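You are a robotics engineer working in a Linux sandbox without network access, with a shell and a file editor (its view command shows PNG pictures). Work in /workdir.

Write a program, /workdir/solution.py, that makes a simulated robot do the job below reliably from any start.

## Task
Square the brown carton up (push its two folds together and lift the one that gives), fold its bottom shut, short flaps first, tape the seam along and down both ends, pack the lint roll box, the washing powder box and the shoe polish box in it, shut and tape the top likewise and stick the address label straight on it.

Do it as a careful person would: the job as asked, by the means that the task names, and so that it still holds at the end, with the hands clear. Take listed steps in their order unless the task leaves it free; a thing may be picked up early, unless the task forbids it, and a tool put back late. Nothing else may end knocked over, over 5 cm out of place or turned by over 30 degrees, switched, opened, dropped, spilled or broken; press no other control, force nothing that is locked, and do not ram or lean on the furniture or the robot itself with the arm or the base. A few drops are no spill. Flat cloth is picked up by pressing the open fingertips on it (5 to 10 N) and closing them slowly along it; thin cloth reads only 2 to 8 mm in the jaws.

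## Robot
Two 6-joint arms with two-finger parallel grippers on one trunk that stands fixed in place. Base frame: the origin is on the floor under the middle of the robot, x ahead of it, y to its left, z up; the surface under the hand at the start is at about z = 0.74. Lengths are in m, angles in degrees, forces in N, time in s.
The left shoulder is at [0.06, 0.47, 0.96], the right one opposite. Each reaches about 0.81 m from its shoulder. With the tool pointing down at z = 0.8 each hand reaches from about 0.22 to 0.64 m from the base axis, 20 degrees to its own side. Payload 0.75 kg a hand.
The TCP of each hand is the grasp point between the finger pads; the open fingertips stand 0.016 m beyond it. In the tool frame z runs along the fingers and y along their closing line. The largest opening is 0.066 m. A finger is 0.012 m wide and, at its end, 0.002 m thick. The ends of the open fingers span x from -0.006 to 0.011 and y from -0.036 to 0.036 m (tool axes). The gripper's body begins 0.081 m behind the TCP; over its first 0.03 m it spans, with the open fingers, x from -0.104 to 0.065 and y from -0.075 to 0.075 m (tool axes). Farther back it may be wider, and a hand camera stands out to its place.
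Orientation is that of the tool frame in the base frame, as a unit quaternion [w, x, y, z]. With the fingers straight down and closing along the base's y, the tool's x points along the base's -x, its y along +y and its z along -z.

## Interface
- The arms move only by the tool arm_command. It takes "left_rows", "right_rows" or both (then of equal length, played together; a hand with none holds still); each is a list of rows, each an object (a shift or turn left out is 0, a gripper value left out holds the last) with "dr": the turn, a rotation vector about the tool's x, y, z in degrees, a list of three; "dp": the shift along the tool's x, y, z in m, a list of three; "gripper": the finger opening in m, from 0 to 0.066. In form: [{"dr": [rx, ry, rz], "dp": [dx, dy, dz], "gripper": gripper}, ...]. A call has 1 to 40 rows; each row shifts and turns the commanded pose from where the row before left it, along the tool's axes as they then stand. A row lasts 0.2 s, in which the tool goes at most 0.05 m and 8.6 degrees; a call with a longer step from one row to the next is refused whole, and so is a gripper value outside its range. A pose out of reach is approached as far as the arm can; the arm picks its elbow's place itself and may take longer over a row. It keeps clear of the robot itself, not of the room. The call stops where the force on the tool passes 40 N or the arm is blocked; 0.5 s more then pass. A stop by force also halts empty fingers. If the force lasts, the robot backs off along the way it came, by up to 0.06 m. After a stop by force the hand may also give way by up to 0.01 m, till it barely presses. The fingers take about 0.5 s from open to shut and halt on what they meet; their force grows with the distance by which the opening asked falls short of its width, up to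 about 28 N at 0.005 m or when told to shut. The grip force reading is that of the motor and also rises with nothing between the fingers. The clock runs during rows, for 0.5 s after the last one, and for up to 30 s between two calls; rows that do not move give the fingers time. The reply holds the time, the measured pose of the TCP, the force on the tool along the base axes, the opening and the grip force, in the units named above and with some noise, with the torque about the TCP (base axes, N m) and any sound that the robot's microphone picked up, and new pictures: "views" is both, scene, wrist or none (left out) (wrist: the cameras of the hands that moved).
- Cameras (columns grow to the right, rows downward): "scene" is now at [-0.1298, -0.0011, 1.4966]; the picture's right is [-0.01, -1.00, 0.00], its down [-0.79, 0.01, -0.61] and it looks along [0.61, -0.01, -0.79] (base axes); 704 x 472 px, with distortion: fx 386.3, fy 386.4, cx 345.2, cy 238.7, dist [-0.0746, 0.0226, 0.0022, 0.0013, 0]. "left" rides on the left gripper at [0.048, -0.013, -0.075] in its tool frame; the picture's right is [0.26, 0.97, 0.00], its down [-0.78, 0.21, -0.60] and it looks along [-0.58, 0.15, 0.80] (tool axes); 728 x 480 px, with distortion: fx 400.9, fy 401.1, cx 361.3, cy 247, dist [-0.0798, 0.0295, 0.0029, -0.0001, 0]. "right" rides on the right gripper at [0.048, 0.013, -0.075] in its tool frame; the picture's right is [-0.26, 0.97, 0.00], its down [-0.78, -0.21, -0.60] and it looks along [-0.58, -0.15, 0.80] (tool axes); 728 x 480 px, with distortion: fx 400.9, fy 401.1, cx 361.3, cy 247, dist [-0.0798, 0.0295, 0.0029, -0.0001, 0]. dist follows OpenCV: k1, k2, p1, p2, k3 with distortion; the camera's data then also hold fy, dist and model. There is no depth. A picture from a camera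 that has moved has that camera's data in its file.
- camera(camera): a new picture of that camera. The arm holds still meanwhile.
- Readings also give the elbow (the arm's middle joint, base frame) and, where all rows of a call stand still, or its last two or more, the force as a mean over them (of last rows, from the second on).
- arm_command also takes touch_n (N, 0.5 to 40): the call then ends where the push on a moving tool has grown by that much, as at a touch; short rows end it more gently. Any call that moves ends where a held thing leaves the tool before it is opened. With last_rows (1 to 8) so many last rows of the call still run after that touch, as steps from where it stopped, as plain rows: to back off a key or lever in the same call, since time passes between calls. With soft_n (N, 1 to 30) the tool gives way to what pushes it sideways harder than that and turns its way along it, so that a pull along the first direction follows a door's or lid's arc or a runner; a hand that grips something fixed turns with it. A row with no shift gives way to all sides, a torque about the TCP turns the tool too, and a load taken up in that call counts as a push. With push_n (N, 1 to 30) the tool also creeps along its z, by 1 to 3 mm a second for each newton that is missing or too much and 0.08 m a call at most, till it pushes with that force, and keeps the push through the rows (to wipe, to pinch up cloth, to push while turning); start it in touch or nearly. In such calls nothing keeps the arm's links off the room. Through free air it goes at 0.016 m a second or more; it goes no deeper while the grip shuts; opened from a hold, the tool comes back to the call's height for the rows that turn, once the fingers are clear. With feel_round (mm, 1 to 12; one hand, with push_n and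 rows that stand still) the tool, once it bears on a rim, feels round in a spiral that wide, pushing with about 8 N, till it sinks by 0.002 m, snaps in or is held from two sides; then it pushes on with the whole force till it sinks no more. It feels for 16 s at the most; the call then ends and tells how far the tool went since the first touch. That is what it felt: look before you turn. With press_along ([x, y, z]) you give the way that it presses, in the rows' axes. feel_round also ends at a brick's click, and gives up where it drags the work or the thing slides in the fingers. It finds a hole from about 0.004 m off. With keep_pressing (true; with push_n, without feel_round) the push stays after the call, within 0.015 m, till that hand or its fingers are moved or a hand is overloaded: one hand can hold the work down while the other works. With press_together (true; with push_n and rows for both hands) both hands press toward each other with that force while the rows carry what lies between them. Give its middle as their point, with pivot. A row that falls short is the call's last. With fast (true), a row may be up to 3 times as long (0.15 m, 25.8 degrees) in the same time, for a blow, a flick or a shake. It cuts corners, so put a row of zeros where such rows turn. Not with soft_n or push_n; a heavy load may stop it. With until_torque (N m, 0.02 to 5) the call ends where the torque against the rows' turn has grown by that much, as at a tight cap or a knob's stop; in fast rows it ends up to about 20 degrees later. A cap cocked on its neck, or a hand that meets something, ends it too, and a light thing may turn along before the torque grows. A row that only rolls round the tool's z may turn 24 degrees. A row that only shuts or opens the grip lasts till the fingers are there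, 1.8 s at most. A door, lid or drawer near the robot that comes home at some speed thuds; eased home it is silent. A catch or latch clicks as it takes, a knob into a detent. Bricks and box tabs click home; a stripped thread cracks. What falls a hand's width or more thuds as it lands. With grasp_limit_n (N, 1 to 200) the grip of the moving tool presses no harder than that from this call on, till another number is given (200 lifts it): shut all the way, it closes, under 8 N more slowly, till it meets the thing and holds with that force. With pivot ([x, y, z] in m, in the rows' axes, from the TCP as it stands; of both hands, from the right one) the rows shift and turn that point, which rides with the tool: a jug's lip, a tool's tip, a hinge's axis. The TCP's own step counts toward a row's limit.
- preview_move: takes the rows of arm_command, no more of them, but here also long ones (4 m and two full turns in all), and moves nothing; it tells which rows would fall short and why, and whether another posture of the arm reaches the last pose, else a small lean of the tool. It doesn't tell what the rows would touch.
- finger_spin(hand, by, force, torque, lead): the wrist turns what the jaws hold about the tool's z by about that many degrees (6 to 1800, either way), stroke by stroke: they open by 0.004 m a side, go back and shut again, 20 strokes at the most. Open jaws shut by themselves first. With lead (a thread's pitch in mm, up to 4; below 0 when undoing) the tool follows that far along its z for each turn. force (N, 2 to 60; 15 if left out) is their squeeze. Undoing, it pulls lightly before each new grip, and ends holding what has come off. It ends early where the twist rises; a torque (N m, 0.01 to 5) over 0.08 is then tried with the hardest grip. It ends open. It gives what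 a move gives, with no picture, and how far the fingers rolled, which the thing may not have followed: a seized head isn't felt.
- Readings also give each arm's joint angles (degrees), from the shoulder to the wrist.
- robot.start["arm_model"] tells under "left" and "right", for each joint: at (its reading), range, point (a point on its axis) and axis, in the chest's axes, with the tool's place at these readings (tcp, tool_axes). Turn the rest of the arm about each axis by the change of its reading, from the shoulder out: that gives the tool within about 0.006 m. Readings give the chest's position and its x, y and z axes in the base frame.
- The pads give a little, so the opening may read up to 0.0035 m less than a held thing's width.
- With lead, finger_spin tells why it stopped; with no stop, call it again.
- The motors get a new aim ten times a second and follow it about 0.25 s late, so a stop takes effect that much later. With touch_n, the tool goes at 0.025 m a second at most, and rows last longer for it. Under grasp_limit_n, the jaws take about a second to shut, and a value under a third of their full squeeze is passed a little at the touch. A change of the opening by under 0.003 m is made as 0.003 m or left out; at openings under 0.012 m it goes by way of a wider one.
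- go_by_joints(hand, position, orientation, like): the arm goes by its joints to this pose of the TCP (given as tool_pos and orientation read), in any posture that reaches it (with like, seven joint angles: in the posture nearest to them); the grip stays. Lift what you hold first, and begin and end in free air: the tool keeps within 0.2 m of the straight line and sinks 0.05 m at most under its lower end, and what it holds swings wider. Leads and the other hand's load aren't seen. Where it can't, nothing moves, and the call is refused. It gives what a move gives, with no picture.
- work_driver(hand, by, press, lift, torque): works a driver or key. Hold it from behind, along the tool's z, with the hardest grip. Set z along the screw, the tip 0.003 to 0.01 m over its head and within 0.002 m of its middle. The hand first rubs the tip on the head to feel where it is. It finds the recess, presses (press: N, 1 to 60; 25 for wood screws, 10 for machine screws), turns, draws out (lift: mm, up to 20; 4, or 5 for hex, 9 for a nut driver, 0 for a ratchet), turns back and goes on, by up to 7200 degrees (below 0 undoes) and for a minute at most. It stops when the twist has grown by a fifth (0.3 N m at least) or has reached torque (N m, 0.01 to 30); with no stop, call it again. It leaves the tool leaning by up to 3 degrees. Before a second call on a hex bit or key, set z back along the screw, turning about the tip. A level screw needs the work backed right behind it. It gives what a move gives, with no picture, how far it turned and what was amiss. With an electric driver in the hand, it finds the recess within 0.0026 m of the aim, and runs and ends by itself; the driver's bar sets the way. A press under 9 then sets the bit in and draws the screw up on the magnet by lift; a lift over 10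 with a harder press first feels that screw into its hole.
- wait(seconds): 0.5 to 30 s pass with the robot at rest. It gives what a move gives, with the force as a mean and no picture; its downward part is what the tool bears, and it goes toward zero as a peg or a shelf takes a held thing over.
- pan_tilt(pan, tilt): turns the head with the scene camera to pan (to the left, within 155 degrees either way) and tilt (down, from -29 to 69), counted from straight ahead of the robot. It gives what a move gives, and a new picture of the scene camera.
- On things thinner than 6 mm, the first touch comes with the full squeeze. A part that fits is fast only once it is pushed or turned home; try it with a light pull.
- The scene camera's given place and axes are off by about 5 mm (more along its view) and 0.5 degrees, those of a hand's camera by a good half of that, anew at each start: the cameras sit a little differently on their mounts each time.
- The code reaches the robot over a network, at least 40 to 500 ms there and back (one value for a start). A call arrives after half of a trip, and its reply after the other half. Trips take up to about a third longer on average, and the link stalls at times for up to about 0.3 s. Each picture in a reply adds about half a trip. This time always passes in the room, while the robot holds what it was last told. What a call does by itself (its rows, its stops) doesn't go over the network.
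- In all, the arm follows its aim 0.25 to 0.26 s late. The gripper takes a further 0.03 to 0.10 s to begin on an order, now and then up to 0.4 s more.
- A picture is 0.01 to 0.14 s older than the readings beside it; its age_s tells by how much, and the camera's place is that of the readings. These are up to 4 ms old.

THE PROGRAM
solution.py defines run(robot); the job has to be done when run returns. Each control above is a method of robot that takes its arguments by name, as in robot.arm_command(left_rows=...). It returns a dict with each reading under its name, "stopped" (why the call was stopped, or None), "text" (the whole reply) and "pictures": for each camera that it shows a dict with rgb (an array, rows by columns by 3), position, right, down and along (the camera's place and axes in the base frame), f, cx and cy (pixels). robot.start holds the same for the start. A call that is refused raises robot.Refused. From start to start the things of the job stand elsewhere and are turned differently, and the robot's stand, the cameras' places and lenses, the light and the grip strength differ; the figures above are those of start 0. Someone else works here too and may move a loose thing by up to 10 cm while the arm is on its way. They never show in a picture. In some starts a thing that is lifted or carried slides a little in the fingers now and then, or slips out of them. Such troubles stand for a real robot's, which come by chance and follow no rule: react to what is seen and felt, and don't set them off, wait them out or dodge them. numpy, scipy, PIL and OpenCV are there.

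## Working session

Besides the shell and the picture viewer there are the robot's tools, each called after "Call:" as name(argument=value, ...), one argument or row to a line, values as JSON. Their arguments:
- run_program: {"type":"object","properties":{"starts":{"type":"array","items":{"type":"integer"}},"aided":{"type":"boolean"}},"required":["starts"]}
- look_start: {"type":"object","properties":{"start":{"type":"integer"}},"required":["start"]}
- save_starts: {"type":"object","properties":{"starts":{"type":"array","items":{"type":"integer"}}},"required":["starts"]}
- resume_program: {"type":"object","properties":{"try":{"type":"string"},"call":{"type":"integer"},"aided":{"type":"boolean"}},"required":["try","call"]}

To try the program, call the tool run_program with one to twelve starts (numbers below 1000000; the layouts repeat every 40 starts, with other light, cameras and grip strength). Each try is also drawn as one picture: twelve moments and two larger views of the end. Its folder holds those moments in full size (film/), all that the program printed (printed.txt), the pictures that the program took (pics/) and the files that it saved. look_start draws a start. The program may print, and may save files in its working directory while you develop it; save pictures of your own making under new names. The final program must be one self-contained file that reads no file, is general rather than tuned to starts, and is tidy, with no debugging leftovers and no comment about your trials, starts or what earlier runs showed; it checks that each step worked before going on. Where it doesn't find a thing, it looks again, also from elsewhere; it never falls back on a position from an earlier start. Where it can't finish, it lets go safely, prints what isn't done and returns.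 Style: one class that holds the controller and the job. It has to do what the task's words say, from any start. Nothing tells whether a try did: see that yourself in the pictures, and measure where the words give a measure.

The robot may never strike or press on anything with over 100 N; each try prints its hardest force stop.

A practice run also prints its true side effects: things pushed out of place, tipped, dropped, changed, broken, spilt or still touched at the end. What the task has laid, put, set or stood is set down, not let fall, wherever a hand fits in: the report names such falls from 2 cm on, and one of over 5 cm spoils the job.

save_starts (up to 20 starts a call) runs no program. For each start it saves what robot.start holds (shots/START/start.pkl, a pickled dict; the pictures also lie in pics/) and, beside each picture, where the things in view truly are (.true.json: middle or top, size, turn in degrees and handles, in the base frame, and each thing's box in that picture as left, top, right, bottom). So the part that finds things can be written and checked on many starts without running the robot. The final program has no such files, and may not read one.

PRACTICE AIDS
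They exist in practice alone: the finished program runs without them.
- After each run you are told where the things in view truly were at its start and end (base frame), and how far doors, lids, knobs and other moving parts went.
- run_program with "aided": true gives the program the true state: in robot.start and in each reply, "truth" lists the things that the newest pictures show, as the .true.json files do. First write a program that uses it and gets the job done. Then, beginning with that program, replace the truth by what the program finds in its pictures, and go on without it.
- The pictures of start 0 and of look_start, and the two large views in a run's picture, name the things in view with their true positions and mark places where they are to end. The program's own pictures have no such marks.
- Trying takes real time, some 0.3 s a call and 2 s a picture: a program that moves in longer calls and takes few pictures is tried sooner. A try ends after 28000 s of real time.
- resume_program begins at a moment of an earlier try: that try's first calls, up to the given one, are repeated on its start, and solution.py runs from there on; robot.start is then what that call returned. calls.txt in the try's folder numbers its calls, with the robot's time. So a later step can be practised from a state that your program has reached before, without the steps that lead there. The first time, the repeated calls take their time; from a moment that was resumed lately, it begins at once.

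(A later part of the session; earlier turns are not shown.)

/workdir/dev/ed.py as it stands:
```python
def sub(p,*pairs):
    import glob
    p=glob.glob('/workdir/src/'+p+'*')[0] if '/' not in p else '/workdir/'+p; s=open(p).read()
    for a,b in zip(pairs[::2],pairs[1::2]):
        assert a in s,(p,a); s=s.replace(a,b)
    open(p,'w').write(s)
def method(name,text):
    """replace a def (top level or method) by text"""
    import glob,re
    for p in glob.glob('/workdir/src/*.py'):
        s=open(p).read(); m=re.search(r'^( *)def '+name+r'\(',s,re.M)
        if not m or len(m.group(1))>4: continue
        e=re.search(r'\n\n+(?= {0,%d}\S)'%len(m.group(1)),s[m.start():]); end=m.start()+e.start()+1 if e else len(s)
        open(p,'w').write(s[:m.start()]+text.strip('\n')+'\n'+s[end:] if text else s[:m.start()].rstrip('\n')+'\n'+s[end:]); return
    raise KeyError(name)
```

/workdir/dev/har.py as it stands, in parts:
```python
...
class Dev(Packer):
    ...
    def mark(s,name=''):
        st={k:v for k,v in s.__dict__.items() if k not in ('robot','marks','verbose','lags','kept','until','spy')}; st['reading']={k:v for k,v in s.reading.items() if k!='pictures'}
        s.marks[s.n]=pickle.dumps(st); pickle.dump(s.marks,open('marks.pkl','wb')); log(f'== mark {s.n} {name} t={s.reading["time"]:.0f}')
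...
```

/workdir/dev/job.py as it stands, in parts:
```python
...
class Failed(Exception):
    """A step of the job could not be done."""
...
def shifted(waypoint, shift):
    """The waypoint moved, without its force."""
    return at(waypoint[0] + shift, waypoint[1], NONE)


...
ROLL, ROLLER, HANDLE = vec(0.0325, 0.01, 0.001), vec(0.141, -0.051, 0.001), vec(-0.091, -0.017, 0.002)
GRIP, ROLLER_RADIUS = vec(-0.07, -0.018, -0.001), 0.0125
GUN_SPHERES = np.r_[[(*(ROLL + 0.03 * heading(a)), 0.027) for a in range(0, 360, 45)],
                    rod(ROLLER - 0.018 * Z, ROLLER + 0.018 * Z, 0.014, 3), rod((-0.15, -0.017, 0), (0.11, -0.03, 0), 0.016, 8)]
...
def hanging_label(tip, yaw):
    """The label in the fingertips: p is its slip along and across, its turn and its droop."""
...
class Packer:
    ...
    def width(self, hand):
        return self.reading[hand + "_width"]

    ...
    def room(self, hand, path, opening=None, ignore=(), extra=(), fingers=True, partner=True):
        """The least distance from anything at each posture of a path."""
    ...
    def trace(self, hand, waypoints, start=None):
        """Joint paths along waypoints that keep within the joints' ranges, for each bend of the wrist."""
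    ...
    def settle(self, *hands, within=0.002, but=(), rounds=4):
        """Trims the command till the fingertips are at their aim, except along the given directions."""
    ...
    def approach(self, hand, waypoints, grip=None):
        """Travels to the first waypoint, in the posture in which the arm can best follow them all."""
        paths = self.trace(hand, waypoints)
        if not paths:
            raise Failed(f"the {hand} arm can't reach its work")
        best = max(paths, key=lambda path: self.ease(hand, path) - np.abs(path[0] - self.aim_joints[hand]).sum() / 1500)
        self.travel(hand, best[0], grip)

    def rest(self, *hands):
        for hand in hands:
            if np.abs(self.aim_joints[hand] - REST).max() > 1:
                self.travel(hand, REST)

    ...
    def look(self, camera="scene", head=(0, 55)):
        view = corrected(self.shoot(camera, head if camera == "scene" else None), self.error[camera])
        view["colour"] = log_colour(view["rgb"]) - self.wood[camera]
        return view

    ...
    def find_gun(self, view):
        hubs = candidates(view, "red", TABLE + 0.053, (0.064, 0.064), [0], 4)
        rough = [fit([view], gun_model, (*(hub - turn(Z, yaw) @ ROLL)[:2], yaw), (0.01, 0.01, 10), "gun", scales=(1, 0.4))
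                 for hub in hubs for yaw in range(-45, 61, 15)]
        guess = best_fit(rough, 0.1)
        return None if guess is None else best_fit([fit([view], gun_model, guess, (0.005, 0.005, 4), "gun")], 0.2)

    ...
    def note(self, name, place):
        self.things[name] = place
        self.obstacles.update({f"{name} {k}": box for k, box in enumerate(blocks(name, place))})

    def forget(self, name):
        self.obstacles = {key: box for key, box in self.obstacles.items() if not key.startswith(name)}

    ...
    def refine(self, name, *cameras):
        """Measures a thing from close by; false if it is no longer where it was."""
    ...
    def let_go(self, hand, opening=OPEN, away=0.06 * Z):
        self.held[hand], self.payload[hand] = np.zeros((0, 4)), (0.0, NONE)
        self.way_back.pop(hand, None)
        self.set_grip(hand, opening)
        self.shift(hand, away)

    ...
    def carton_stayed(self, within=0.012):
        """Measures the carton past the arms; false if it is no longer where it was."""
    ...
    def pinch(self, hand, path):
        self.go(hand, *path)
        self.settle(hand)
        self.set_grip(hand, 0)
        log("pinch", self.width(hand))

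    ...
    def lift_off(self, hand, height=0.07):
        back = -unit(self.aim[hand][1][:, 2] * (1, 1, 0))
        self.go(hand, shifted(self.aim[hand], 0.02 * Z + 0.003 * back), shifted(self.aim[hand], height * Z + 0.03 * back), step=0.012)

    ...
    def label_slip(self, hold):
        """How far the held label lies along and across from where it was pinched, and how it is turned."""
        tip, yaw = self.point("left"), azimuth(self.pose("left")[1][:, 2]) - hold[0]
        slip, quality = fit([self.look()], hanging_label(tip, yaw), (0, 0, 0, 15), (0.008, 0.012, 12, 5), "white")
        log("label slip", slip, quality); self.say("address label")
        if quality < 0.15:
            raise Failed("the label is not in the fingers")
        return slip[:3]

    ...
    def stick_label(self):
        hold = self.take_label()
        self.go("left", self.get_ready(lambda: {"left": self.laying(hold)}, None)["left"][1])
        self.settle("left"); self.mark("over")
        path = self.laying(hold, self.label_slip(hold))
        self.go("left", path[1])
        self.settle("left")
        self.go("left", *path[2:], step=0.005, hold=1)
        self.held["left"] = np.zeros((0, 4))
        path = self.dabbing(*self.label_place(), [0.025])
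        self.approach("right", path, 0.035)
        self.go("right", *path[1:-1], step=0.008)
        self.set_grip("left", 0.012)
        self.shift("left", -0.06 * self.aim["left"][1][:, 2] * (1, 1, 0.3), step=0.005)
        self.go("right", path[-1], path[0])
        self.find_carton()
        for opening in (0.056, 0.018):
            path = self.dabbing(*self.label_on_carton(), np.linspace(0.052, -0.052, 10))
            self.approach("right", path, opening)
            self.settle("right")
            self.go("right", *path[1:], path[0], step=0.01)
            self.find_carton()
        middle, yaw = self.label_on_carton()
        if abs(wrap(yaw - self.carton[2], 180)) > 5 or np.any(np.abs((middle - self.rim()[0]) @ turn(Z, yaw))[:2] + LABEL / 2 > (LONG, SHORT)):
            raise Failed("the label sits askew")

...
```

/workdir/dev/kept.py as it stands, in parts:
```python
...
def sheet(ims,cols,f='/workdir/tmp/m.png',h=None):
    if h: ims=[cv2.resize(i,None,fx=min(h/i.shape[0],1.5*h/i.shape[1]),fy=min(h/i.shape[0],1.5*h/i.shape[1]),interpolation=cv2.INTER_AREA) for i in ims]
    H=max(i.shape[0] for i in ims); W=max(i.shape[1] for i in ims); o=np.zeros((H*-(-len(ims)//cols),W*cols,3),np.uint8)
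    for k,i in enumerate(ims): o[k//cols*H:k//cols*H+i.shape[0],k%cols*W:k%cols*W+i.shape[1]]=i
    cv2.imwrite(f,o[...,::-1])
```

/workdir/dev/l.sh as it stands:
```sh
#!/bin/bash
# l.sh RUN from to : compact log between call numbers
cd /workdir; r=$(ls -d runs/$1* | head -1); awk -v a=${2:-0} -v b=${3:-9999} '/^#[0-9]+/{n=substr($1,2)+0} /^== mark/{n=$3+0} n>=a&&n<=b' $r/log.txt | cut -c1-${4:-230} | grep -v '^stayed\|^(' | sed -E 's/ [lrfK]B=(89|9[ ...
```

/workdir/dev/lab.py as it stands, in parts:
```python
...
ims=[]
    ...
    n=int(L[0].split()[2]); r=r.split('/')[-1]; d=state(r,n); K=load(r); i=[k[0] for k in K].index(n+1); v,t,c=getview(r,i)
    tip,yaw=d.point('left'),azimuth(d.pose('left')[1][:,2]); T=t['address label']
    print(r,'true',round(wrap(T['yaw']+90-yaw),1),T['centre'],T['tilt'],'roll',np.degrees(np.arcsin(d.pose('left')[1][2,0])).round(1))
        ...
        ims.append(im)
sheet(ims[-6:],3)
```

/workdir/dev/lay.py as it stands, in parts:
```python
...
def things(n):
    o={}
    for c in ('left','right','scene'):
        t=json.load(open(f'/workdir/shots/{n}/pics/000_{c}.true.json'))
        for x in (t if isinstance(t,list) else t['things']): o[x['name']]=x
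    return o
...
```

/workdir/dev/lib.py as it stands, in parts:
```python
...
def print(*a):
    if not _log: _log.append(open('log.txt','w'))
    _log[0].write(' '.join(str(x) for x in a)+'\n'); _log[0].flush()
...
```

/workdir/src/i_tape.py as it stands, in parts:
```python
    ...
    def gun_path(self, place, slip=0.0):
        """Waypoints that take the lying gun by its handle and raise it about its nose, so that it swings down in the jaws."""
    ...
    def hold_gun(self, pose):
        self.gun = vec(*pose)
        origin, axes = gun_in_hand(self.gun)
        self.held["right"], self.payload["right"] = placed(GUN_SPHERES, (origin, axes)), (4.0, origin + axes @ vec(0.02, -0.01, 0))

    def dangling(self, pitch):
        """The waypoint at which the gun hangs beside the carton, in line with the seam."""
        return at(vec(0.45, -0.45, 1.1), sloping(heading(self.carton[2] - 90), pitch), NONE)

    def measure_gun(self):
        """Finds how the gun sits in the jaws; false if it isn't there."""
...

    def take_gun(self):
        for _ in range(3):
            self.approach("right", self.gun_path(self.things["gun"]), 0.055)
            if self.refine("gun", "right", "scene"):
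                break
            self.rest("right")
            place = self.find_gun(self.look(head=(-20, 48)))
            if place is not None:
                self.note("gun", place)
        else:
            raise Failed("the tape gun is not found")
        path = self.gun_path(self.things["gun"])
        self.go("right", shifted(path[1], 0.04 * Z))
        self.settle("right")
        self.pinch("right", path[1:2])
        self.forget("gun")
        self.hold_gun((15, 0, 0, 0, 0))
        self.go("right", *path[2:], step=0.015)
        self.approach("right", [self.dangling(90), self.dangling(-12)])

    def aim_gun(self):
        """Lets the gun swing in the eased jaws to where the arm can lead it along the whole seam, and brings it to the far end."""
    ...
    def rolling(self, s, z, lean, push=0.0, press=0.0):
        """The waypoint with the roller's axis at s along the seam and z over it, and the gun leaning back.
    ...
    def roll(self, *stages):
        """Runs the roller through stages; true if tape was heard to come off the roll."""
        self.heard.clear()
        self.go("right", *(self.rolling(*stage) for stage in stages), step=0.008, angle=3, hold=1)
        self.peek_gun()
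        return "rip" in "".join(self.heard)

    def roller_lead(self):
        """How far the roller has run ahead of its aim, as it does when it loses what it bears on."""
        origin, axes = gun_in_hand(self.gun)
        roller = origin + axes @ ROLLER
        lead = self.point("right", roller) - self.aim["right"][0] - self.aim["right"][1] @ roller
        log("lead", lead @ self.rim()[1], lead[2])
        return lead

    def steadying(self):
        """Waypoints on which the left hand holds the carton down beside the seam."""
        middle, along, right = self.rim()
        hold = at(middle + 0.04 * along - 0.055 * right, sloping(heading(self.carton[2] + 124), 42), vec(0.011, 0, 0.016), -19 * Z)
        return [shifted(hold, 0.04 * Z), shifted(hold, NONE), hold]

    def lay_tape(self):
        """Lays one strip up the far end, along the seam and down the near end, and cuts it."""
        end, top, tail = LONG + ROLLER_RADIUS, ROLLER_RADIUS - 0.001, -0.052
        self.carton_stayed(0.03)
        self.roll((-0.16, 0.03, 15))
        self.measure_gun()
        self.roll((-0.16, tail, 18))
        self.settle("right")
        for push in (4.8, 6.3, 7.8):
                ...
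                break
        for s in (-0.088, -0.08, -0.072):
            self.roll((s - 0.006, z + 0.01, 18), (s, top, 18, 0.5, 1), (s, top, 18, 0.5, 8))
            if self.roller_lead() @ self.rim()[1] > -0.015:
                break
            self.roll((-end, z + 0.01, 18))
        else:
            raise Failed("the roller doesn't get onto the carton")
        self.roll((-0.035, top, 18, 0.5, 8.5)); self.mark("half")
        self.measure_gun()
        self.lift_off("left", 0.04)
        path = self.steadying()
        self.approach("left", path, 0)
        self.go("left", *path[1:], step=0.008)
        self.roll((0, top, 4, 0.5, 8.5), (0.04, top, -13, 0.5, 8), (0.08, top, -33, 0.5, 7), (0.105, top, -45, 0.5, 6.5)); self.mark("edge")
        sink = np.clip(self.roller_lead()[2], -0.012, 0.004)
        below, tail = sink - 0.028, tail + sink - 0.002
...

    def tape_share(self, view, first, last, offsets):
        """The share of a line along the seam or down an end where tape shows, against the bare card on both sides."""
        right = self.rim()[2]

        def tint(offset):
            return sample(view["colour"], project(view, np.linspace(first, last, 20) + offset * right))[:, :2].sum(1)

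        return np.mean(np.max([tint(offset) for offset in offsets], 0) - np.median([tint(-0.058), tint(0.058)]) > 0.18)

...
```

View /workdir/tmp/m.png

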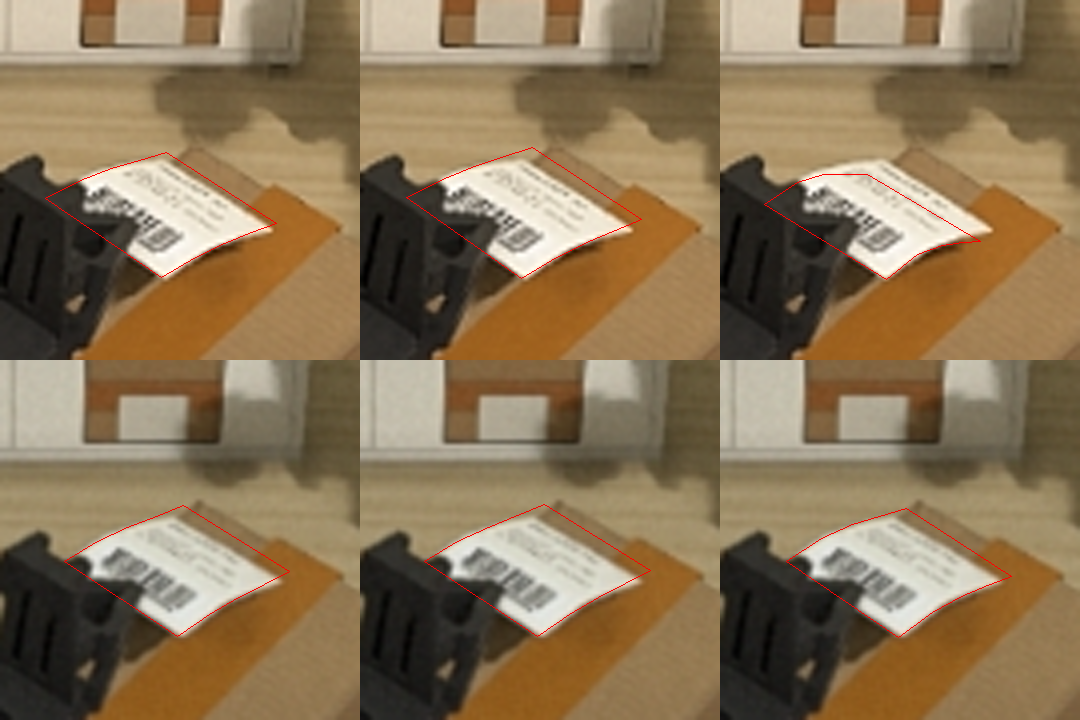

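```bash
cd /workdir/dev; python - <<'P'
s=open('lab.py').read()
s=s.replace("    tip,yaw=d.point","    v['arms']=[a[a[:,3]<.049] for a in v['arms']]\n    tip,yaw=d.point")
s=s.replace("sheet(ims[-6:],3)","    print(fit([v], hanging_label(tip, yaw), (0, 0, 0, 15), (0.008, 0.012, 12, 5), 'white'))\nsheet(ims[-6:],3)")
open('lab.py','w').write(s)
P
python lab.py
```

```text
131_start0 true -0.0 [0.424, -0.134, 0.894] 28 roll 0.1
[-0.0039  0.005  -1.387  15.6528 12.0003  0.      0.0009 -0.    ] 0.712
[-0.0028  0.005  -1.6336 15.3921 11.9997  0.      0.0006 -0.0029] 0.717
[-0.0031  0.0041 -1.2987 22.9519  6.492  -0.0007  0.0006 -0.    ] 0.727
(array([-0.0035,  0.0051, -1.0912, 15.7785]), np.float64(0.7129184948250404))
132_start0 true -0.2 [0.422, -0.131, 0.897] 28 roll -0.2
[-0.0031  0.0044 -1.0327 15.5686 11.9999  0.      0.0007 -0.    ] 0.729
[-0.002   0.0041 -1.3025 15.3221 12.      0.      0.0005 -0.0026] 0.729
[-0.002   0.0037 -1.4325 22.4111  6.9349 -0.0007  0.0005 -0.    ] 0.741
(array([-0.002 ,  0.0042, -1.6427, 16.1037]), np.float64(0.7071603446694276))
132_start24 true -0.7 [0.415, -0.104, 0.895] 28 roll 0.2
[ 0.0027  0.0022 -1.0015 15.7623 11.9999  0.      0.0005 -0.    ] 0.689
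[ 0.0028  0.0022 -1.0015 15.6023 11.9999  0.      0.0005 -0.0007] 0.689
[ 0.0015  0.0011 -1.2935 19.6802  8.9105  0.0013  0.0003 -0.    ] 0.695
(array([ 0.0025,  0.0023, -1.8936, 15.4169]), np.float64(0.6770573694074128))
```

```bash
cd /workdir; cat src/g_square.py src/j_pack.py
```

```text
    # Squaring the carton up

    def shutting_place(self):
        room = [clearance(self.blocks_of("gun", "label"), [on_table(place, (2 * LONG, 2 * SHORT, 0.1)),
                                                           on_table(place, (0.36, 0.07, 0.1))]) for place in SHUTTING]
        return SHUTTING[np.minimum(room, 0.035).argmax()]

    def at_folds(self, place, gap=0.0, lift=0.0, angle=0.0, push=0.0):
        """Waypoints with a fingertip at each fold of the carton, which opens by an angle round its flat place."""
        along, fold = heading(place[2]), 0.15 * (Z * sin(angle) + heading(place[2]) * (1 - cos(angle)))
        middle = vec(*place[:2], TABLE + lift) - along * 0.085 * (angle / 90)**2
        thrust = push * unit(FLAT[0] * along - fold)
        return {hand: at(middle - SIDE[hand] * along * (FLAT[0] / 2 + gap) + rise,
                         frame(SIDE[hand] * along * sin(lean) - Z * cos(lean), y=along), FOLD_TIP[hand], SIDE[hand] * thrust)
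                for hand, lean, rise in (("left", 10 + 0.35 * angle, (0.002 + 0.0001 * angle) * Z), ("right", 6, fold + 0.008 * Z))}

    def squaring_zones(self, place):
        """The parts of the table that are needed to bring the flat carton to a place, square it there and stand it up."""
        shutting = self.shutting_place()
        return ([blocks("flat", via)[0] for via in np.linspace(self.things["flat"], place, 5)[1:]]
                + [on_table(place, (0.45, 0.06, 0.1)), on_table((STANDING + shutting) / 2, (0.26, 0.2, 0.1))])

    def squaring_place(self):
        """The place to square the carton at: clear of the gun and the feeder, and of as many boxes as can be."""
        start, fixed, choices = self.things["flat"], self.blocks_of("gun", "label"), []
        least = min(0.008, clearance(fixed, blocks("flat", start)))
        grid = itertools.product(np.arange(0.34, 0.43, 0.02), np.arange(-0.18, 0.03, 0.015), range(78, 126, 6))
        for place in [start, *np.array(list(grid))]:
            zones = self.squaring_zones(place)
            if place[0] > 0.335 and footprint(zones[3])[:, 0].min() > 0.19 and clearance(fixed, zones[3:]) > 0:
                in_the_way = sum(clearance(self.blocks_of(name), zones) < 0.002 for name in GOODS)
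                choices.append((in_the_way + max(0, 2 - clearance(fixed, zones[3:]) / 0.01) + abs(place[2] - 100) / 100
                                + max(0, least - clearance(fixed, zones)) / 0.003 + abs(place[1] + 0.08) * 3
                                + 0.4 * (place is not start), tuple(place)))
        for _, place in sorted(choices):
            stages = [self.at_folds(place, 0.012, 0.012, angle) for angle in (0, 45, 90)]
            if all(self.workable(hand, [stage[hand] for stage in stages], ignore=["flat", *GOODS], opening=FOLD_OPENING[hand])
                   for hand in HANDS) and self.workable("right", self.standing_path(vec(*(place - 0.04 * heading(place[2])), 80))):
                return vec(*place)
        raise Failed("there is no room to square the carton")

    def make_room(self):
        """Clears the boxes away and slides the flat carton to where it can be squared."""
        for _ in range(5):
            place, shutting = self.squaring_place(), self.shutting_place()
            self.clear(self.squaring_zones(place) + [on_table(shutting, (0.26, 0.19, 0.1)), on_table(shutting, (0.38, 0.08, 0.1))])
            if np.all(np.abs(place - self.things["flat"]) < (0.008, 0.008, 3)):
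                return
            self.slide("flat", place)
        raise Failed("the flat carton doesn't get to a free place")

    def open_up(self, push):
        """Pushes the folds together and lifts the right one; false if the carton stays flat.

        Only a push on the upper layer opens it, so the right hand's inner finger rests on top as a depth gauge."""
        before = self.things["flat"]
        for hand in HANDS:
            self.approach(hand, [self.at_folds(before, 0.01, lift, angle)[hand] for lift, angle in ((0.07, 0), (0.01, 0), (0.01, 90))],
                          FOLD_OPENING[hand])
        if not self.refine("flat", "scene", *HANDS) or np.linalg.norm(self.things["flat"][:2] - before[:2]) > 0.012:
            return False
        place = self.things["flat"]
        self.move({hand: [low] for hand, low in self.at_folds(place, 0.008, 0.01).items()})
        self.settle(*HANDS, within=0.0015)
        self.move({hand: [loaded(low, -2 * Z)] for hand, low in self.at_folds(place, 0.008, -0.004).items()}, step=0.005, hold=2)
        lifts = {hand: self.pose(hand)[0][2] - low[0][2] for hand, low in self.at_folds(place).items()}
        lifts["left"] += 0.002
        log("lifts", lifts)

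        def fold(stages, down=0.0, step=0.005):
            self.move({hand: [loaded(self.at_folds(place, 0, lifts[hand], *stage)[hand], -down * Z * (hand == "right"))
                              for stage in stages] for hand in HANDS}, step=step, hold=1)

        fold([(0, 3)], 2)
        fold([(0, push)], 2)
        fold([(6, push), (12, push), (20, 12), (30, 7)])
        view, tube = self.look(), place + heading(place[2]) * 0.066
        opened, flat = (fit([view], tube_model, (*tube, angle), (0.01, 0.01, 3, 3), "card")[1] for angle in (31, 4))
        span = np.linalg.norm(self.point("left", FOLD_TIP["left"]) - self.point("right", FOLD_TIP["right"]))
        log("span", span, opened, flat); self.say()
        if opened < flat:
            fold([(2, 6)])
            self.move({hand: [self.at_folds(place, 0.012, lift)[hand] for lift in (0.005, 0.08)] for hand in HANDS})
            return False
        fold([(angle, 4) for angle in range(40, 91, 10)], step=0.008)
        self.things["tube"] = vec(*(place - heading(place[2]) * 0.01), 90)
        return True

    def fit_tube(self):
        self.things["tube"], quality = fit([self.look()], tube_model, self.things["tube"], (0.02, 0.02, 8, 15), "card")
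        log("tube", self.things["tube"], quality); self.say()
        if quality < 0.12:
            raise Failed("the opened carton is lost from sight")
        self.obstacles["carton"] = on_table(self.things["tube"], (0.24, 0.25, 0.157))
        return self.things["tube"]

    def overbend(self, angle):
        """Presses on the opened carton and carries its top past square and back, so that the creases stay square."""
        tube = self.things["tube"]
        along = heading(tube[2])
        axes = frame(along * sin(6) - Z * cos(6), y=along)

        def top(lean, force, inward=0.018):
            return at(vec(*tube[:2], TABLE + 0.005) + along * (inward - 0.097) + 0.152 * (Z * sin(lean) - along * cos(lean)),
                      axes, force=force)

        self.go("right", top(tube[3], -2 * Z, 0), top(tube[3], -8 * Z, 0), step=0.006, angle=3)
        self.go("right", top(tube[3], -8 * Z), grip=0.004, hold=2)
        self.go("left", shifted(self.aim["left"], 0.01 * along + 0.01 * Z), shifted(self.aim["left"], 0.03 * along + 0.1 * Z),
                shifted(self.aim["left"], 0.14 * along + 0.16 * Z))
        self.go("right", *(top(lean, along - 13 * Z) for lean in np.linspace(tube[3], angle, 6)), step=0.008, hold=1)
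        self.go("right", *(top(lean, NONE) for lean in np.linspace(angle, 95, 5)), shifted(top(95, NONE), 0.05 * Z), step=0.008)

    def square_up(self):
        for push in (18, 18, 22, 22, 25):
            self.make_room()
            if self.open_up(push):
                break
            self.rest(*HANDS)
            self.locate("flat", *GOODS)
        else:
            raise Failed("the carton stays flat")
        self.forget("flat")
        self.fit_tube()
        self.overbend(128)
        self.rest(*HANDS)
        if abs(self.fit_tube()[3] - 90) > 15:
            raise Failed("the carton doesn't stay square")

    def standing_path(self, tube):
        """The right hand's waypoints that lift the carton by its upper bottom flap and stand it on its top flaps."""
        along, ahead = heading(tube[2]), heading(tube[2] - 90)
        first = vec(*tube[:2], TABLE + 0.003) + 0.153 * (Z * sin(tube[3]) - along * cos(tube[3])) - 0.104 * ahead
        last = vec(*STANDING[:2], 0) + SHORT * heading(STANDING[2] - 100)

        def hold(point, yaw, pitch):
            return at(point, turn(Z, yaw - 90) @ turn(Y, pitch) @ frame(X, x=-Y), NONE)

        path = [hold(first - 0.07 * ahead + 0.03 * Z, tube[2], 35), hold(first, tube[2], 35)]
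        for share, pitch, z in ((0.06, 50, 0.23), (0.23, 70, 0.28), (0.5, 88, 0.285), (0.9, 100, 0.26), (1, 98, 0.236),
                                (1, 92, 0.229), (1, 85, 0.285)):
            point = first + (last - first) * share
            path.append(hold(vec(*point[:2], TABLE + z), tube[2] + (STANDING[2] - tube[2]) * share, pitch))
        return path

    def stand_up(self):
        path = self.standing_path(self.things["tube"])
        self.approach("right", path, OPEN)
        self.pinch("right", path[:2])
        self.go("right", *path[2:-1], step=0.012, angle=4, hold=1)
        self.set_grip("right", 0.05)
        self.go("right", path[-1])
        self.stand(STANDING, 0)
        self.carton[3] = -12
        self.find_carton()

    # Turning the carton over. A fingertip holds on card only end on, or else slanting across its closing line.

    def at_ends(self, place, height, force=0.0, gap=0.0, roll=None):
        """Waypoints that hold the carton by its end walls. Given a roll, the right fingers are open to turn it."""
        centre, along = vec(*place[:2], TABLE + height), heading(place[2])
        if roll is None:
            left, right = slanting(-along, 50), slanting(along, -25)
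        else:
            left, right = slanting(-along, 8, 78), turn(along, 25 - roll) @ frame(along - 0.14 * cos(roll) * Z, x=Z)
        return {hand: at(centre - SIDE[hand] * along * (LONG + gap), axes, TIP, SIDE[hand] * along * force)
                for hand, axes in zip(HANDS, (left, right))}

    def turning(self, start, goal):
        """The stages in which the hands take the carton off its top flaps and set it on its bottom."""
        low, high = 0.072, 2 * WALL + FLAP - 0.072
        return ([self.at_ends(start, high + lift, force, gap, 0)
                 for lift, force, gap in ((0.04, 0, 0.025), (0, 0, 0.012), (0, 0, 0), (0, SQUEEZE, 0), (0.025, SQUEEZE, 0))]
                + [self.at_ends(goal, 0.02 + SHORT * sin(roll) + max(high * cos(roll), -low * cos(roll)), SQUEEZE, 0, roll)
                   for roll in (15, 35, 60, 120, 150, 180)]
                + [self.at_ends(goal, low + lift, force, gap, 180)
                   for lift, force, gap in ((0, SQUEEZE, 0), (0, 0, 0), (0, 0, 0.015), (0.05, 0, 0.03))])

    def turning_place(self):
        fixed = self.blocks_of("gun", "label")

        def merit(place):
            hands = np.concatenate([placed(hand_spheres(OPEN), stage[hand]) for stage in self.turning(place, place) for hand in HANDS])
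            room = min(clearance(fixed, [on_table(place, (2 * LONG, 0.24, 0.1))]), *(gap_to(hands, box) for box in fixed))
            return min(room, 0.022) - np.linalg.norm((place - PACKING) * (0.06, 0.06, 0.0003))

        for place in sorted((PACKING + (0, y, yaw) for y in np.linspace(-0.09, 0.06, 11) for yaw in range(-12, 19, 6)), key=merit)[::-1]:
            if all(self.trace(hand, path) for hand, path in self.each_hand(self.turning(place, place)).items()):
                return place
        raise Failed("there is no room to turn the carton over")

    def packing_place(self):
        def merit(place):
            room = clearance(self.blocks_of("gun", "label"), [on_table(place, (2 * LONG, 2 * SHORT, 0.1))])
            return min(room, 0.015) - np.linalg.norm((place - PACKING) * (0.06, 0.06, 0.0003))

        return max((PACKING + (x, y, yaw) for x in (0, -0.015) for y in (0, -0.01, -0.02) for yaw in (0, 8)), key=merit)

    def each_hand(self, stages):
        return {hand: [stage[hand] for stage in stages] for hand in HANDS}

    def lift_across(self, goal):
        """Carries the shut carton to a goal between both hands."""
        height = self.height - TABLE + 0.02

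        def stages():
            half = (0.04, 0, 0.03), (0, 0, 0.012), (0, 0, 0), (0, SQUEEZE, 0), (0.012, SQUEEZE, 0)
            return [self.at_ends(place, height + lift, force, gap) for place, order in ((self.carton, half), (goal, half[::-1]))
                    for lift, force, gap in order]

        self.get_ready(lambda: self.each_hand(stages()), 0)
        self.together(*stages()[:2])
        self.settle(*HANDS, within=0.004)
        self.together(*stages()[2:6], step=0.008, angle=4); self.peek()
        self.together(*stages()[6:], step=0.008); self.peek()
        self.carton[:3] = goal
        self.enclose()

    def fetch_boxes(self, place):
        """Takes away the boxes that would hinder turning the carton at a place, or be out of reach while it is packed."""
        zones = [on_table(self.packing_place(), (0.24, 0.225, 0.18), (0, -0.028)), on_table(place, (0.24, 0.27, 0.01)),
                 on_table(place, (0.21, 0.17, 0.01), (-0.215, -0.01))]
        for _ in range(8):
            names = [name for name in GOODS if clearance(self.blocks_of(name), zones) < 0.002 or
                     self.things[name][1] > -0.08 and not self.box_grips(name, self.things[name], LEANS, 0.006, zones)]
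            if not self.move_a_box(names, zones, handy=True):
                break
        self.clear(zones)

    def turn_over(self):
        goal = self.turning_place()
        self.fetch_boxes(goal); self.mark("fetched")
        self.lift_across(goal); self.mark("across")
        self.get_ready(lambda: self.each_hand(self.turning(self.carton, goal)), 0, OPEN)
        stages = self.turning(self.carton, goal)
        self.together(*stages[:2])
        self.settle(*HANDS)
        self.together(*stages[2:5], step=0.006); self.peek()
        self.together(*stages[5:8], step=0.01, angle=5); self.peek()
        self.together(*stages[8:11], step=0.01, angle=5); self.peek()
        self.together(*stages[11:], step=0.006); self.peek()
        self.stand(goal, 90)
        self.find_carton()
        if np.any(np.abs(self.carton[:3] - self.packing_place()) > (0.012, 0.01, 5)):
            self.carry_carton(self.packing_place())
            self.let_go("right", 0.05)

    def bend_left_flap(self, start, angle):
        """Bends the far long flap out of the hand's way or back up, while the left hand holds the carton."""
        def plan():
            axes = sloping(heading(self.carton[2] - 5), 60 if angle < start else 42)
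            hold = at(self.on_flap(RIGHT, 0, 0.03, 0.02), sloping(heading(self.carton[2] + 180), 78), NONE)
            path = []
            for share, via in zip(np.linspace(0.3, 1, 6), np.linspace(start, angle, 6)):
                force = share * self.on_flap(LEFT, via, 0, clear=1) - share * self.on_flap(LEFT, via, 0)
                path.append(at(self.on_flap(LEFT, via, 0.058, 0.01, -0.003), axes, TIP, 8 * force) if angle < start else
                            at(self.on_flap(LEFT, via, FLAP, -0.01, 0.006), axes, NONE, -2.3 * force))
            first = shifted(path[0], 0.015 * np.sign(start - angle) * self.rim()[2])
            last = shifted(path[-2], 0.015 * np.sign(start - angle) * self.rim()[2] + 0.07 * Z)
            return {"left": [shifted(hold, 0.09 * Z), hold, *(loaded(hold, -waypoint[2][:3] * (1, 1, 0) - 4 * Z) for waypoint in path), hold],
                    "right": [shifted(first, 0.05 * Z), first, *path, last]}

        paths = self.get_ready(plan, 0.045, 0)
        self.pinch("left", paths["left"][:2])
        self.go("right", *paths["right"][:2])
        self.settle("right")
        self.move({hand: path[2:-1] for hand, path in paths.items()}, step=0.006, hold=1); self.peek()
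        if angle > start:
            self.settle("right", within=0.003, rounds=2); self.peek()
        self.move({hand: path[-1:] for hand, path in paths.items()}, step=0.008); self.peek()
        self.let_go("left", 0.045, 0.09 * Z)
        self.carton[4 + LEFT] = -46 if angle < start else -8
        self.enclose()
        self.find_carton()

    # Packing. The boxes go in crosswise, side by side from the near end on, which leaves the far flap room to swing.

    def stowing(self, name, grip, stages):
        """Waypoints that hold a box at places along the carton, lifted over its floor and tilted toward its near end."""
        middle, along, right = self.rim()
        yaw, path = self.carton[2] + 90 * np.sign(grip[1][0, 0]), []
        for slot, lift, tilt in stages:
            centre = vec(*(middle + along * slot - right * min(0.017, 0.066 - GOODS[name][1][0] / 2))[:2], TABLE + FLOOR + lift)
            place, axes, _ = self.holding((*centre[:2], yaw), grip, FLOOR + lift)
            edge, swing = centre - np.sign(tilt) * along * GOODS[name][1][1] / 2, turn(-right, tilt)
            path.append(at(edge + swing @ (place - edge), swing @ axes, NONE))
        return path

    def way_in(self, name, hand, grip):
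        """The waypoints from over the carton to the first free slot (five of them) and out again."""
        slot = LONG - 0.004 - sum(GOODS[other][1][1] + 0.011 for other in GOODS if other not in self.things) - GOODS[name][1][1] / 2
        entry = min(slot - 0.018, 0.02)
        first, last = np.interp((entry, slot), (-0.085, -0.02, 0.02, 0.085), (-27, 0, 0, 27))
        return self.stowing(name, grip, [(0, 0.19, 16 * SIDE[hand]), (entry, 0.08, first), (entry, 0.02, first), (slot, 0.005, last),
                                         (slot, -0.003, last), (slot - 0.035 * sin(last), 0.035, last), (0, 0.08, 0), (0, 0.18, 16 * SIDE[hand])])

    def packed_at(self, name, view):
        """Where along the carton a box lies in it, if it does."""
        (colour, size), (middle, along, right) = GOODS[name], self.rim()
        walls = carton_model(self.height, self.lower)(self.carton)[0]
        fits = [fit([view], box_model(size + FLOOR * Z), (*(middle + along * slot - right * 0.015)[:2], self.carton[2] - 90),
                    (0.015, 0.015, 10), colour, walls) for slot in np.linspace(-0.08, 0.08, 9)]
        place = best_fit(fits, 0.2)
        log("packed", place, max(f[1] for f in fits))
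        return None if place is None else (place[:2] - middle[:2]) @ along[:2]

    def pack_box(self, name, hand, grip):
        if self.take_box(name, hand, grip, [self.holding(self.things[name], grip, lift) for lift in (0.06, 0)]):
            self.shift(hand, 0.06 * Z); self.mark("held")
            path = self.get_ready(lambda: {hand: self.way_in(name, hand, grip)}, None)[hand]
            if self.width(hand) > 0.03:
                self.go(hand, *path[:2], step=0.012)
                self.settle(hand)
                self.go(hand, *path[2:4], step=0.008, angle=3)
                self.go(hand, loaded(path[4], -3.5 * Z), step=0.003, hold=1); self.peek(name)
                self.let_go(hand, self.width(hand) + 0.009, NONE)
                self.go(hand, *path[5:7], step=0.008, angle=4)
                inside = self.packed_at(name, self.look(hand)) is not None; self.say(name)
                self.go(hand, path[7])
                if inside:
                    del self.things[name]
                    return self.rest(hand)
            self.let_go(hand, away=NONE)
        self.rest(hand)
        self.locate(name)

    def pack(self):
        for _ in range(18):
            waiting = [name for name in GOODS if name in self.things]
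            if not waiting:
                return
            ready = [(name, *grip) for name in waiting for grip in self.box_grips(name, self.things[name], PACKING_LEANS)]
            if ready:
                self.pack_box(*ready[0])
            elif not self.move_a_box(waiting, [], handy=True):
                break
            self.mark("pack")
        raise Failed("the boxes can't be packed")

    def close_ranks(self):
        """Pushes the box that went in last against the others."""
        def plan():
            middle, along, right = self.rim()
            point = vec(*(middle - right * 0.014)[:2], TABLE + 0.031)
            return {"left": [at(point + along * s + z * Z, turn(-right, tilt) @ sloping(-right, 80)) for s, z, tilt in (
                (-0.06, 0.17, -20), (-0.082, 0.09, -27), (-0.086, 0, -28), (-0.04, 0, -10), (-0.055, 0.01, -18), (-0.06, 0.17, -20))]}

        path = self.get_ready(plan, 0)["left"]
        self.go("left", *path[:2])
        self.settle("left")
        self.go("left", *path[2:4], step=0.008, angle=3, hold=1); self.peek(*GOODS)
        self.go("left", *path[4:], step=0.012)
```

```bash
cd /workdir; cat src/f_boxes.py
```

```text
    # Sliding and carrying things

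    def plan_slide(self, name, goal):
        """A hand, its opening and its waypoints that slide a thing to a goal with the fingertips pressed on its top."""
        start, top = self.things[name], TABLE + SHAPES[name][0][0][2]
        if name in GOODS:
            force, opening, holds = 4, 0, itertools.product((54, 47, 38), (90, -90), (0, 25, -25), [0])
        else:
            force, opening, holds = 8, OPEN, itertools.product([80], [0], (0, 40, -40), (0, 0.04, 0.07))
        for (pitch, spin, skew, near), hand in itertools.product(holds, HANDS):
            way = azimuth(start - shoulder(hand)) + skew
            spot = 0.012 * heading(azimuth(start - goal)) - near * heading(way)
            ends = [(vec(*place[:2], top) + turn(Z, twist) @ spot, sloping(heading(way + twist), pitch) @ turn(Z, spin))
                    for place, twist in ((start, 0), (goal, goal[2] - start[2]))]
            path = [shifted(at(*ends[0]), 0.045 * Z), *(at(*end, force=-force * Z) for end in ends), shifted(at(*ends[1]), 0.045 * Z)]
            if self.workable(hand, path, opening=opening, ignore=[name]):
                return hand, opening, path
        return None

    def slide(self, name, goal):
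        plan = self.plan_slide(name, goal)
        if plan is None:
            raise Failed(f"the {name} is out of reach")
        hand, opening, (above, first, last, clear) = plan
        before = self.things[name]
        self.approach(hand, plan[2], OPEN)
        if self.refine(name, hand if name in GOODS else "scene") and np.linalg.norm((self.things[name] - before)[:2]) < 0.015:
            off = (self.things[name] - before) * (1, 1, 0)
            self.go(hand, shifted(above, off), grip=opening, hold=2)
            self.settle(hand)
            self.go(hand, shifted(first, off), (first[0] + off, *first[1:]), step=0.01, hold=1)
            self.go(hand, last, step=0.006, angle=2, hold=1)
            self.settle(hand, but=[Z], within=0.004)
            self.go(hand, shifted(last, NONE), clear, step=0.01)
            self.set_grip(hand, OPEN)
            self.note(name, goal); log("slid", name, before, goal); self.peek(name)
        self.look_again(name, hand)

    def look_again(self, name, hand):
        """Measures a thing that the hand has just left, or else searches for it."""
        there = name in GOODS and self.refine(name, hand)
        self.rest(hand)
        if not there:
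            self.locate(name)

    def holding(self, place, grip, lift=0.0):
        """The waypoint at which a hand with this grip has its box at a place."""
        axes = turn(Z, place[2])
        return at(vec(*place[:2], TABLE + lift) + axes @ grip[0], axes @ grip[1], NONE)

    def box_grips(self, name, place, leans=LEANS, least=0.001, zones=()):
        """The hands and tool poses (in the box's axes) that can take a box where it lies."""
        size, grips = GOODS[name][1], []
        for lean, way in itertools.product(leans, (0, 180)):
            back = np.interp(lean, (-45, -10, 10, 20, 25, 45), (-0.015, 0, 0, -0.011, 0.008, 0.015))
            grip = turn(Z, way) @ vec(-back, 0, size[2] - 0.008), turn(Z, way) @ turn(Y, -lean) @ DOWN
            grips += [(hand, grip) for hand in sorted(HANDS, key=lambda hand: SIDE[hand] * place[1]) if self.workable(
                hand, [self.holding(place, grip, 0.06), self.holding(place, grip)], least, opening=OPEN, ignore=[name], extra=zones)]
        return grips

    def plan_carry(self, name, choices, ignore=()):
        """The first of the choices of hand, grip and goal that works, with the least height at which the box gets there."""
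        start, size = self.things[name], GOODS[name][1]
        others = [box for key, box in self.obstacles.items() if not key.startswith(name)]
        for hand, grip, goal in choices:
            goal = vec(*goal[:2], start[2] + wrap(goal[2] - start[2]))
            way = [on_table(place, size) for place in np.linspace(start, goal, 12)]
            lift = 0.015 + max([0] + [box[0][2] + box[2][2] + 0.005 - TABLE for box in others if clearance(way, [box]) < 0.01])
            path = [self.holding(place, grip, z) for place, z in
                    ((start, 0.06), (start, 0), (start, lift), (goal, lift), (goal, 0), (goal, max(lift, 0.06)))]
            if self.trace(hand, path[-2:]) and self.workable(hand, path, 0.001, opening=OPEN, ignore=[name, *ignore]):
                return hand, grip, goal, lift, path
        return None

    def parking(self, name, zones, handy):
        """Choices that bring a box to a free place outside the zones, the nearest first; from a handy one it can be packed."""
        start, size = self.things[name], GOODS[name][1]
        grips = self.box_grips(name, start)
        others = self.blocks_of(*(set(SHAPES) - {name}), "carton", "other work")
        spots = [vec(x, y) for x in np.arange(0.275, 0.66, 0.015) for y in np.arange(-0.36, 0.37, 0.02)]
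        spots.sort(key=lambda spot: np.linalg.norm(spot - start[:2]) + (abs(spot[1]) < 0.13))
        for spot, hand, twist in itertools.product(spots, {hand: None for hand, _ in grips}, (0, 40, -40)):
            outward = spot - shoulder(hand)[:2]
            goal = vec(*spot, 0.7 * azimuth(outward) + twist)
            box = [on_table(goal, size)]
            if (np.linalg.norm(outward) < (0.6 if handy else 0.7) and clearance(box, zones) > 0.012 and clearance(box, others) > 0.025
                    and (not handy or self.box_grips(name, goal, PACKING_LEANS, 0.008, zones))):
                yield from ((hand, grip, goal + 180 * Z * (grip[1][0, 0] > 0)) for owner, grip in grips if owner == hand)

    def nearer_place(self, name, leans):
        """Where a box may be slid, so that a hand can grip it with one of these leans."""
        start, size = self.things[name], GOODS[name][1]
        others = self.blocks_of(*(set(SHAPES) - {name}), "carton")
        least = min(0.012, clearance(self.blocks_of(name), others) - 0.002)
        for distance, way in itertools.product((0.04, 0.07, 0.1, 0.14, 0.18), range(90, 271, 15)):
            change = distance * heading(way)
            if (clearance([on_table(start + change * share, size) for share in np.linspace(0.2, 1, 5)], others) > least
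                    and all(self.box_grips(name, start + change - short * heading(way), leans) for short in (0, 0.015))
                    and self.plan_slide(name, start + change)):
                return start + change
        return None

    def take_box(self, name, hand, grip, path):
        """Grips a box and lifts it a little; false if it is no longer there."""
        size = GOODS[name][1]
        self.approach(hand, path, OPEN)
        if not self.refine(name, hand):
            return False
        low = self.holding(self.things[name], grip)
        self.go(hand, shifted(low, 0.04 * Z))
        self.settle(hand, within=0.0015)
        if self.go(hand, low, step=0.01):
            self.settle(hand)
            self.set_grip(hand, 0, 10)
        if abs(self.width(hand) - size[1] + 0.001) > 0.005:
            self.let_go(hand)
            return False
        self.forget(name)
        self.way_back[hand] = [shifted(low, 0.06 * Z), low]
        body = rod(vec(size[1] - size[0], 0, size[2]) / 2, vec(size[0] - size[1], 0, size[2]) / 2, size[1] / 2, 3)
        self.held[hand], self.payload[hand] = placed(body, (-grip[1].T @ grip[0], grip[1].T)), (1.0, NONE)
        return True

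    def let_go(self, hand, opening=OPEN, away=0.06 * Z):
        self.held[hand], self.payload[hand] = np.zeros((0, 4)), (0.0, NONE)
        self.way_back.pop(hand, None)
        self.set_grip(hand, opening)
        self.shift(hand, away)

    def carry_box(self, name, hand, grip, goal, lift, path):
        if self.take_box(name, hand, grip, path):
            if self.go(hand, shifted(self.aim[hand], lift * Z), path[3], shifted(path[4], 0.01 * Z), step=0.015, angle=5):
                self.go(hand, path[4], step=0.005)
            self.let_go(hand)
            self.note(name, goal); log("carried", name, goal); self.peek(name)
        self.look_again(name, hand)

    def move_a_box(self, names, zones, handy=False):
        """Sets one of the boxes down outside the zones, or else slides one to where it can be gripped; false if neither works."""
        names = sorted(names, key=lambda name: self.things[name][1])
        for name in names:
            plan = self.plan_carry(name, self.parking(name, zones, handy))
            if plan:
                self.carry_box(name, *plan)
                return True
        for leans, name in itertools.product((PACKING_LEANS, LEANS)[not handy:], names):
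            goal = self.nearer_place(name, leans)
            if goal is not None:
                self.slide(name, goal)
                return True
        return False

    def clear(self, zones):
        """Takes the boxes out of the zones."""
        for _ in range(8):
            in_the_way = [name for name in GOODS if name in self.things and clearance(self.blocks_of(name), zones) < 0.002]
            if not in_the_way:
                return
            if not self.move_a_box(in_the_way, zones):
                break
        raise Failed("the boxes can't be cleared away")
```

```bash
cd /workdir; python - <<'P'
import sys; sys.path.insert(0,'dev')
from ed import *
sub('k_','''        slip, quality = fit([self.look()], hanging_label(tip, yaw), (0, 0, 0, 15), (0.008, 0.012, 12, 5), "white")
''','''        self.held["left"] = np.zeros((0, 4))
        views, slip = [self.look()], (0, 0, 0, 16)
        for spread in ((0.008, 0.012, 12, 3), (0.004, 0.004, 4, 3)):
            slip, quality = fit(views, hanging_label(tip, yaw), slip, spread, "white")
''','''        self.held["left"] = np.zeros((0, 4))
        path = self.dabbing''','''        path = self.dabbing''')
method('take_gun','''
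    def take_gun(self):
        for _ in range(4):
            self.approach("right", self.gun_path(self.things["gun"]), 0.055)
            if self.refine("gun", "right", "scene"):
                path = self.gun_path(self.things["gun"])
                self.go("right", shifted(path[1], 0.04 * Z))
                self.settle("right")
                self.pinch("right", path[1:2])
                self.hold_gun((15, 0, 0, 0, 0))
                if self.go("right", *path[2:], step=0.015) and self.width("right") > 0.015:
                    self.forget("gun")
                    return self.approach("right", [self.dangling(90), self.dangling(-12)])
                self.gun = None
                self.let_go("right", 0.055)
            self.rest("right")
            place = self.find_gun(self.look(head=(-20, 48)))
            if place is not None:
                self.note("gun", place)
        raise Failed("the tape gun can't be picked up")
''')
s=open('src/i_tape.py').read()
a=s.index('    def lay_tape(self):'); b=s.index('        self.roll((-0.035, top, 18')
s=s[:a]+'''    def tape_far_end(self):
        """Sticks the tape's end to the far wall and rolls it up over the edge."""
        wall, along = -LONG - ROLLER_RADIUS, self.rim()[1]
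        self.roll((-0.16, TAIL, 18))
        self.settle("right")
        for push in (4.8, 5.4, 6.6):
            self.roll((wall - 0.005, TAIL, 18), (wall, TAIL, 18, push))
            wall += np.clip(self.roller_lead() @ along, -0.008, 0.008)
            if self.roll((wall, TAIL, 18, push), (wall, -0.016, 18, push), (wall, -0.009, 18, 3.6)):
                break
        else:
            raise Failed("the tape doesn't take on the far end")
        on_wall = self.roller_lead()
        for z in (0.006, 0.012, 0.018, 0.024):
            self.roll((wall, z, 18, 3.2))
            if (self.roller_lead() - on_wall) @ along > 0.013:
                break
        for s, rise in ((-0.088, 0.01), (-0.08, 0.016), (-0.072, 0.024)):
            self.roll((s - 0.006, z + rise, 18), (s, ON_TOP, 18, 0.5, 1), (s, ON_TOP, 18, 0.5, 8))
            lead = self.roller_lead()
            if min(lead @ along, lead[2]) > -0.01:
                return
            self.roll((wall, z + rise, 18))
        raise Failed("the roller doesn't get onto the carton")

    def tape_near_end(self):
        """Rolls the tape over the near edge and down the wall, and tips the gun so that its blade cuts it."""
        wall, sink = LONG + ROLLER_RADIUS, np.clip(self.roller_lead()[2], -0.012, 0.004)
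        below, tail = sink - 0.028, sink + TAIL - 0.002
        for s in wall + np.arange(-1, 4) * 0.008:
            self.roll((s, ON_TOP + sink, -46, 0, 5))
            if self.roller_lead()[2] < -0.007:
                break
        lean = next((lean for lean in (-67, -65, -63, -61) if any(self.room("right", path, ignore=["carton"]).min() > 0.01 for path in self.trace(
            "right", [self.rolling(s + 0.014, below, lean), self.rolling(wall, tail, lean, -4.8)]))), -59)
        self.roll((s + 0.014, sink - 0.008, -50), (s + 0.014, below, lean))
        self.roll((wall, below, lean, -4.8))
        self.roll((wall, tail, lean, -4.8))
        self.roll((wall + 0.05, tail + 0.006, -32))
        self.go("right", *(self.rolling(*stage) for stage in ((wall + 0.05, 0.04, -32), (0, 0.07, 0), (-0.17, 0.04, 5))))

    def lay_tape(self):
        """Lays one strip up the far end, along the seam and down the near end."""
        self.carton_stayed(0.03)
        self.roll((-0.16, 0.03, 15))
        self.measure_gun()
        self.tape_far_end()
        self.roll((-0.035, ON_TOP, 18, 0.5, 8.5)); self.mark("half")
        self.measure_gun()
        self.lift_off("left", 0.04)
        path = self.steadying()
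        self.approach("left", path, 0)
        self.go("left", *path[1:], step=0.008)
        self.roll((0, ON_TOP, 4, 0.5, 8.5), (0.04, ON_TOP, -13, 0.5, 8), (0.08, ON_TOP, -33, 0.5, 7), (0.105, ON_TOP, -45, 0.5, 6.5)); self.mark("edge")
        self.tape_near_end()
        self.lift_off("left")

'''+s[s.index('    def tape_share'):]
open('src/i_tape.py','w').write(s)
sub('c_','GRIP, ROLLER_RADIUS = vec(-0.07, -0.018, -0.001), 0.0125\n','GRIP, ROLLER_RADIUS, ON_TOP, TAIL = vec(-0.07, -0.018, -0.001), 0.0125, 0.0115, -0.052\n')
P
for r in 132_start0 132_start24; do dev/l.sh $r | awk '/edge/{f=1} /STAGE|^carton/{f=0} f' | sed -E 's/ T gun//; s/ C \[.*w0/ w/; s/ grip \[[^]]*\]//' | grep -v ' T '| head -17; done; for r in runs/132*; do echo $r; grep -E '^(stayed|carton|tube)' $r/log.txt | awk '{printf "%s%.0f ", substr($1,1,1), $NF*100}'; echo; done
```

```text
== mark 289 edge t=508
lead .003 -.005
#291 sw 47 play .7  [.122 . .002] lean -44 w.021 e [4 -2 5]
lead .011 -.010
#293 sw 47 play 1.3  [.131 -.001 -.028] lean -67 w.021 e [3 0 -2]
#294 heard: rip
#295 sw 47 play 6.3  [.125 . -.026] lean -68 w.022 e [4 0 -2]
#296 heard: rip
#297 sw 47 play 6.9  [.124 .001 -.048] lean -68 w.023 e [4 1 -4]
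#299 sw 48 play 7.3  [.191 -. -.059] lean -27 w.023 e [0 -2 3]
#300 heard: snap
== mark 768 edge t=1352
lead .006 -.008
#770 sw 55 play .6  [.107 .001 .01 ] lean -47 w.021 e [-1 0 1]
lead .000 -.002
#772 sw 55 play .4  [.123 .005 .001] lean -46 w.021 e [2 0 5]
lead .009 -.011
== mark 288 edge t=585
lead .005 -.007
#290 sw 52 play .5  [.122 .005 .002] lean -46 w.021 e [5 -1 5]
lead .011 -.010
#292 sw 52 play .6  [.126 .004 -.023] lean -65 w.021 e [0 1 -3]
#293 heard: rip
#294 sw 53 play 6.2  [.125 .007 -.024] lean -64 w.023 e [4 0 -3]
#295 heard: rip
#296 sw 54 play 6.6  [.124 .01 -.047] lean -65 w.023 e [4 0 -4]
#298 sw 53 play 4.1  [.177 .007 -.055] lean -31 w.022 e [0 -1 3]
#299 heard: snap
== mark 803 edge t=1651
lead .003 -.007
#805 sw 55 play -.0  [.12 .003 .002] lean -46 w.021 e [4 0 5]
lead .009 -.010
#807 sw 55 play -.1  [.128 -.001 -.023] lean -67 w.021 e [-1 0 -4]
#808 heard: rip
runs/132_start0
t26 t32 c18 s17 s18 s19 s19 s18 s21 s19 s24 s26 s27 c25 s23 s21 c14 s14 c17 s16 s14 s13 s13 s15 c16 s14 s21 s25 s24 s19 s27 s25 s28 s28 s42 c31 s32 c27 c26 c27 
runs/132_start24
t26 t32 c14 s14 s16 s19 s19 s17 s20 s18 s21 s20 s31 c25 s21 s22 c12 c12 s10 s14 c13 s15 s11 s13 s12 c12 c12 s14 s12 c13 s11 s17 s20 s23 s18 s23 s24 s25 s25 s41 c28 s29 c25 c23 c24 
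runs/132_start36
t26 t37 c18 s15 s15 s19 s19 s21 s19 s16 s20 s21 
runs/132_start7
t27 t32 c21 s18 s20 s23 s21 s20 s22 s20 s24 s27 s27 c17 s24 s20 c29 
```

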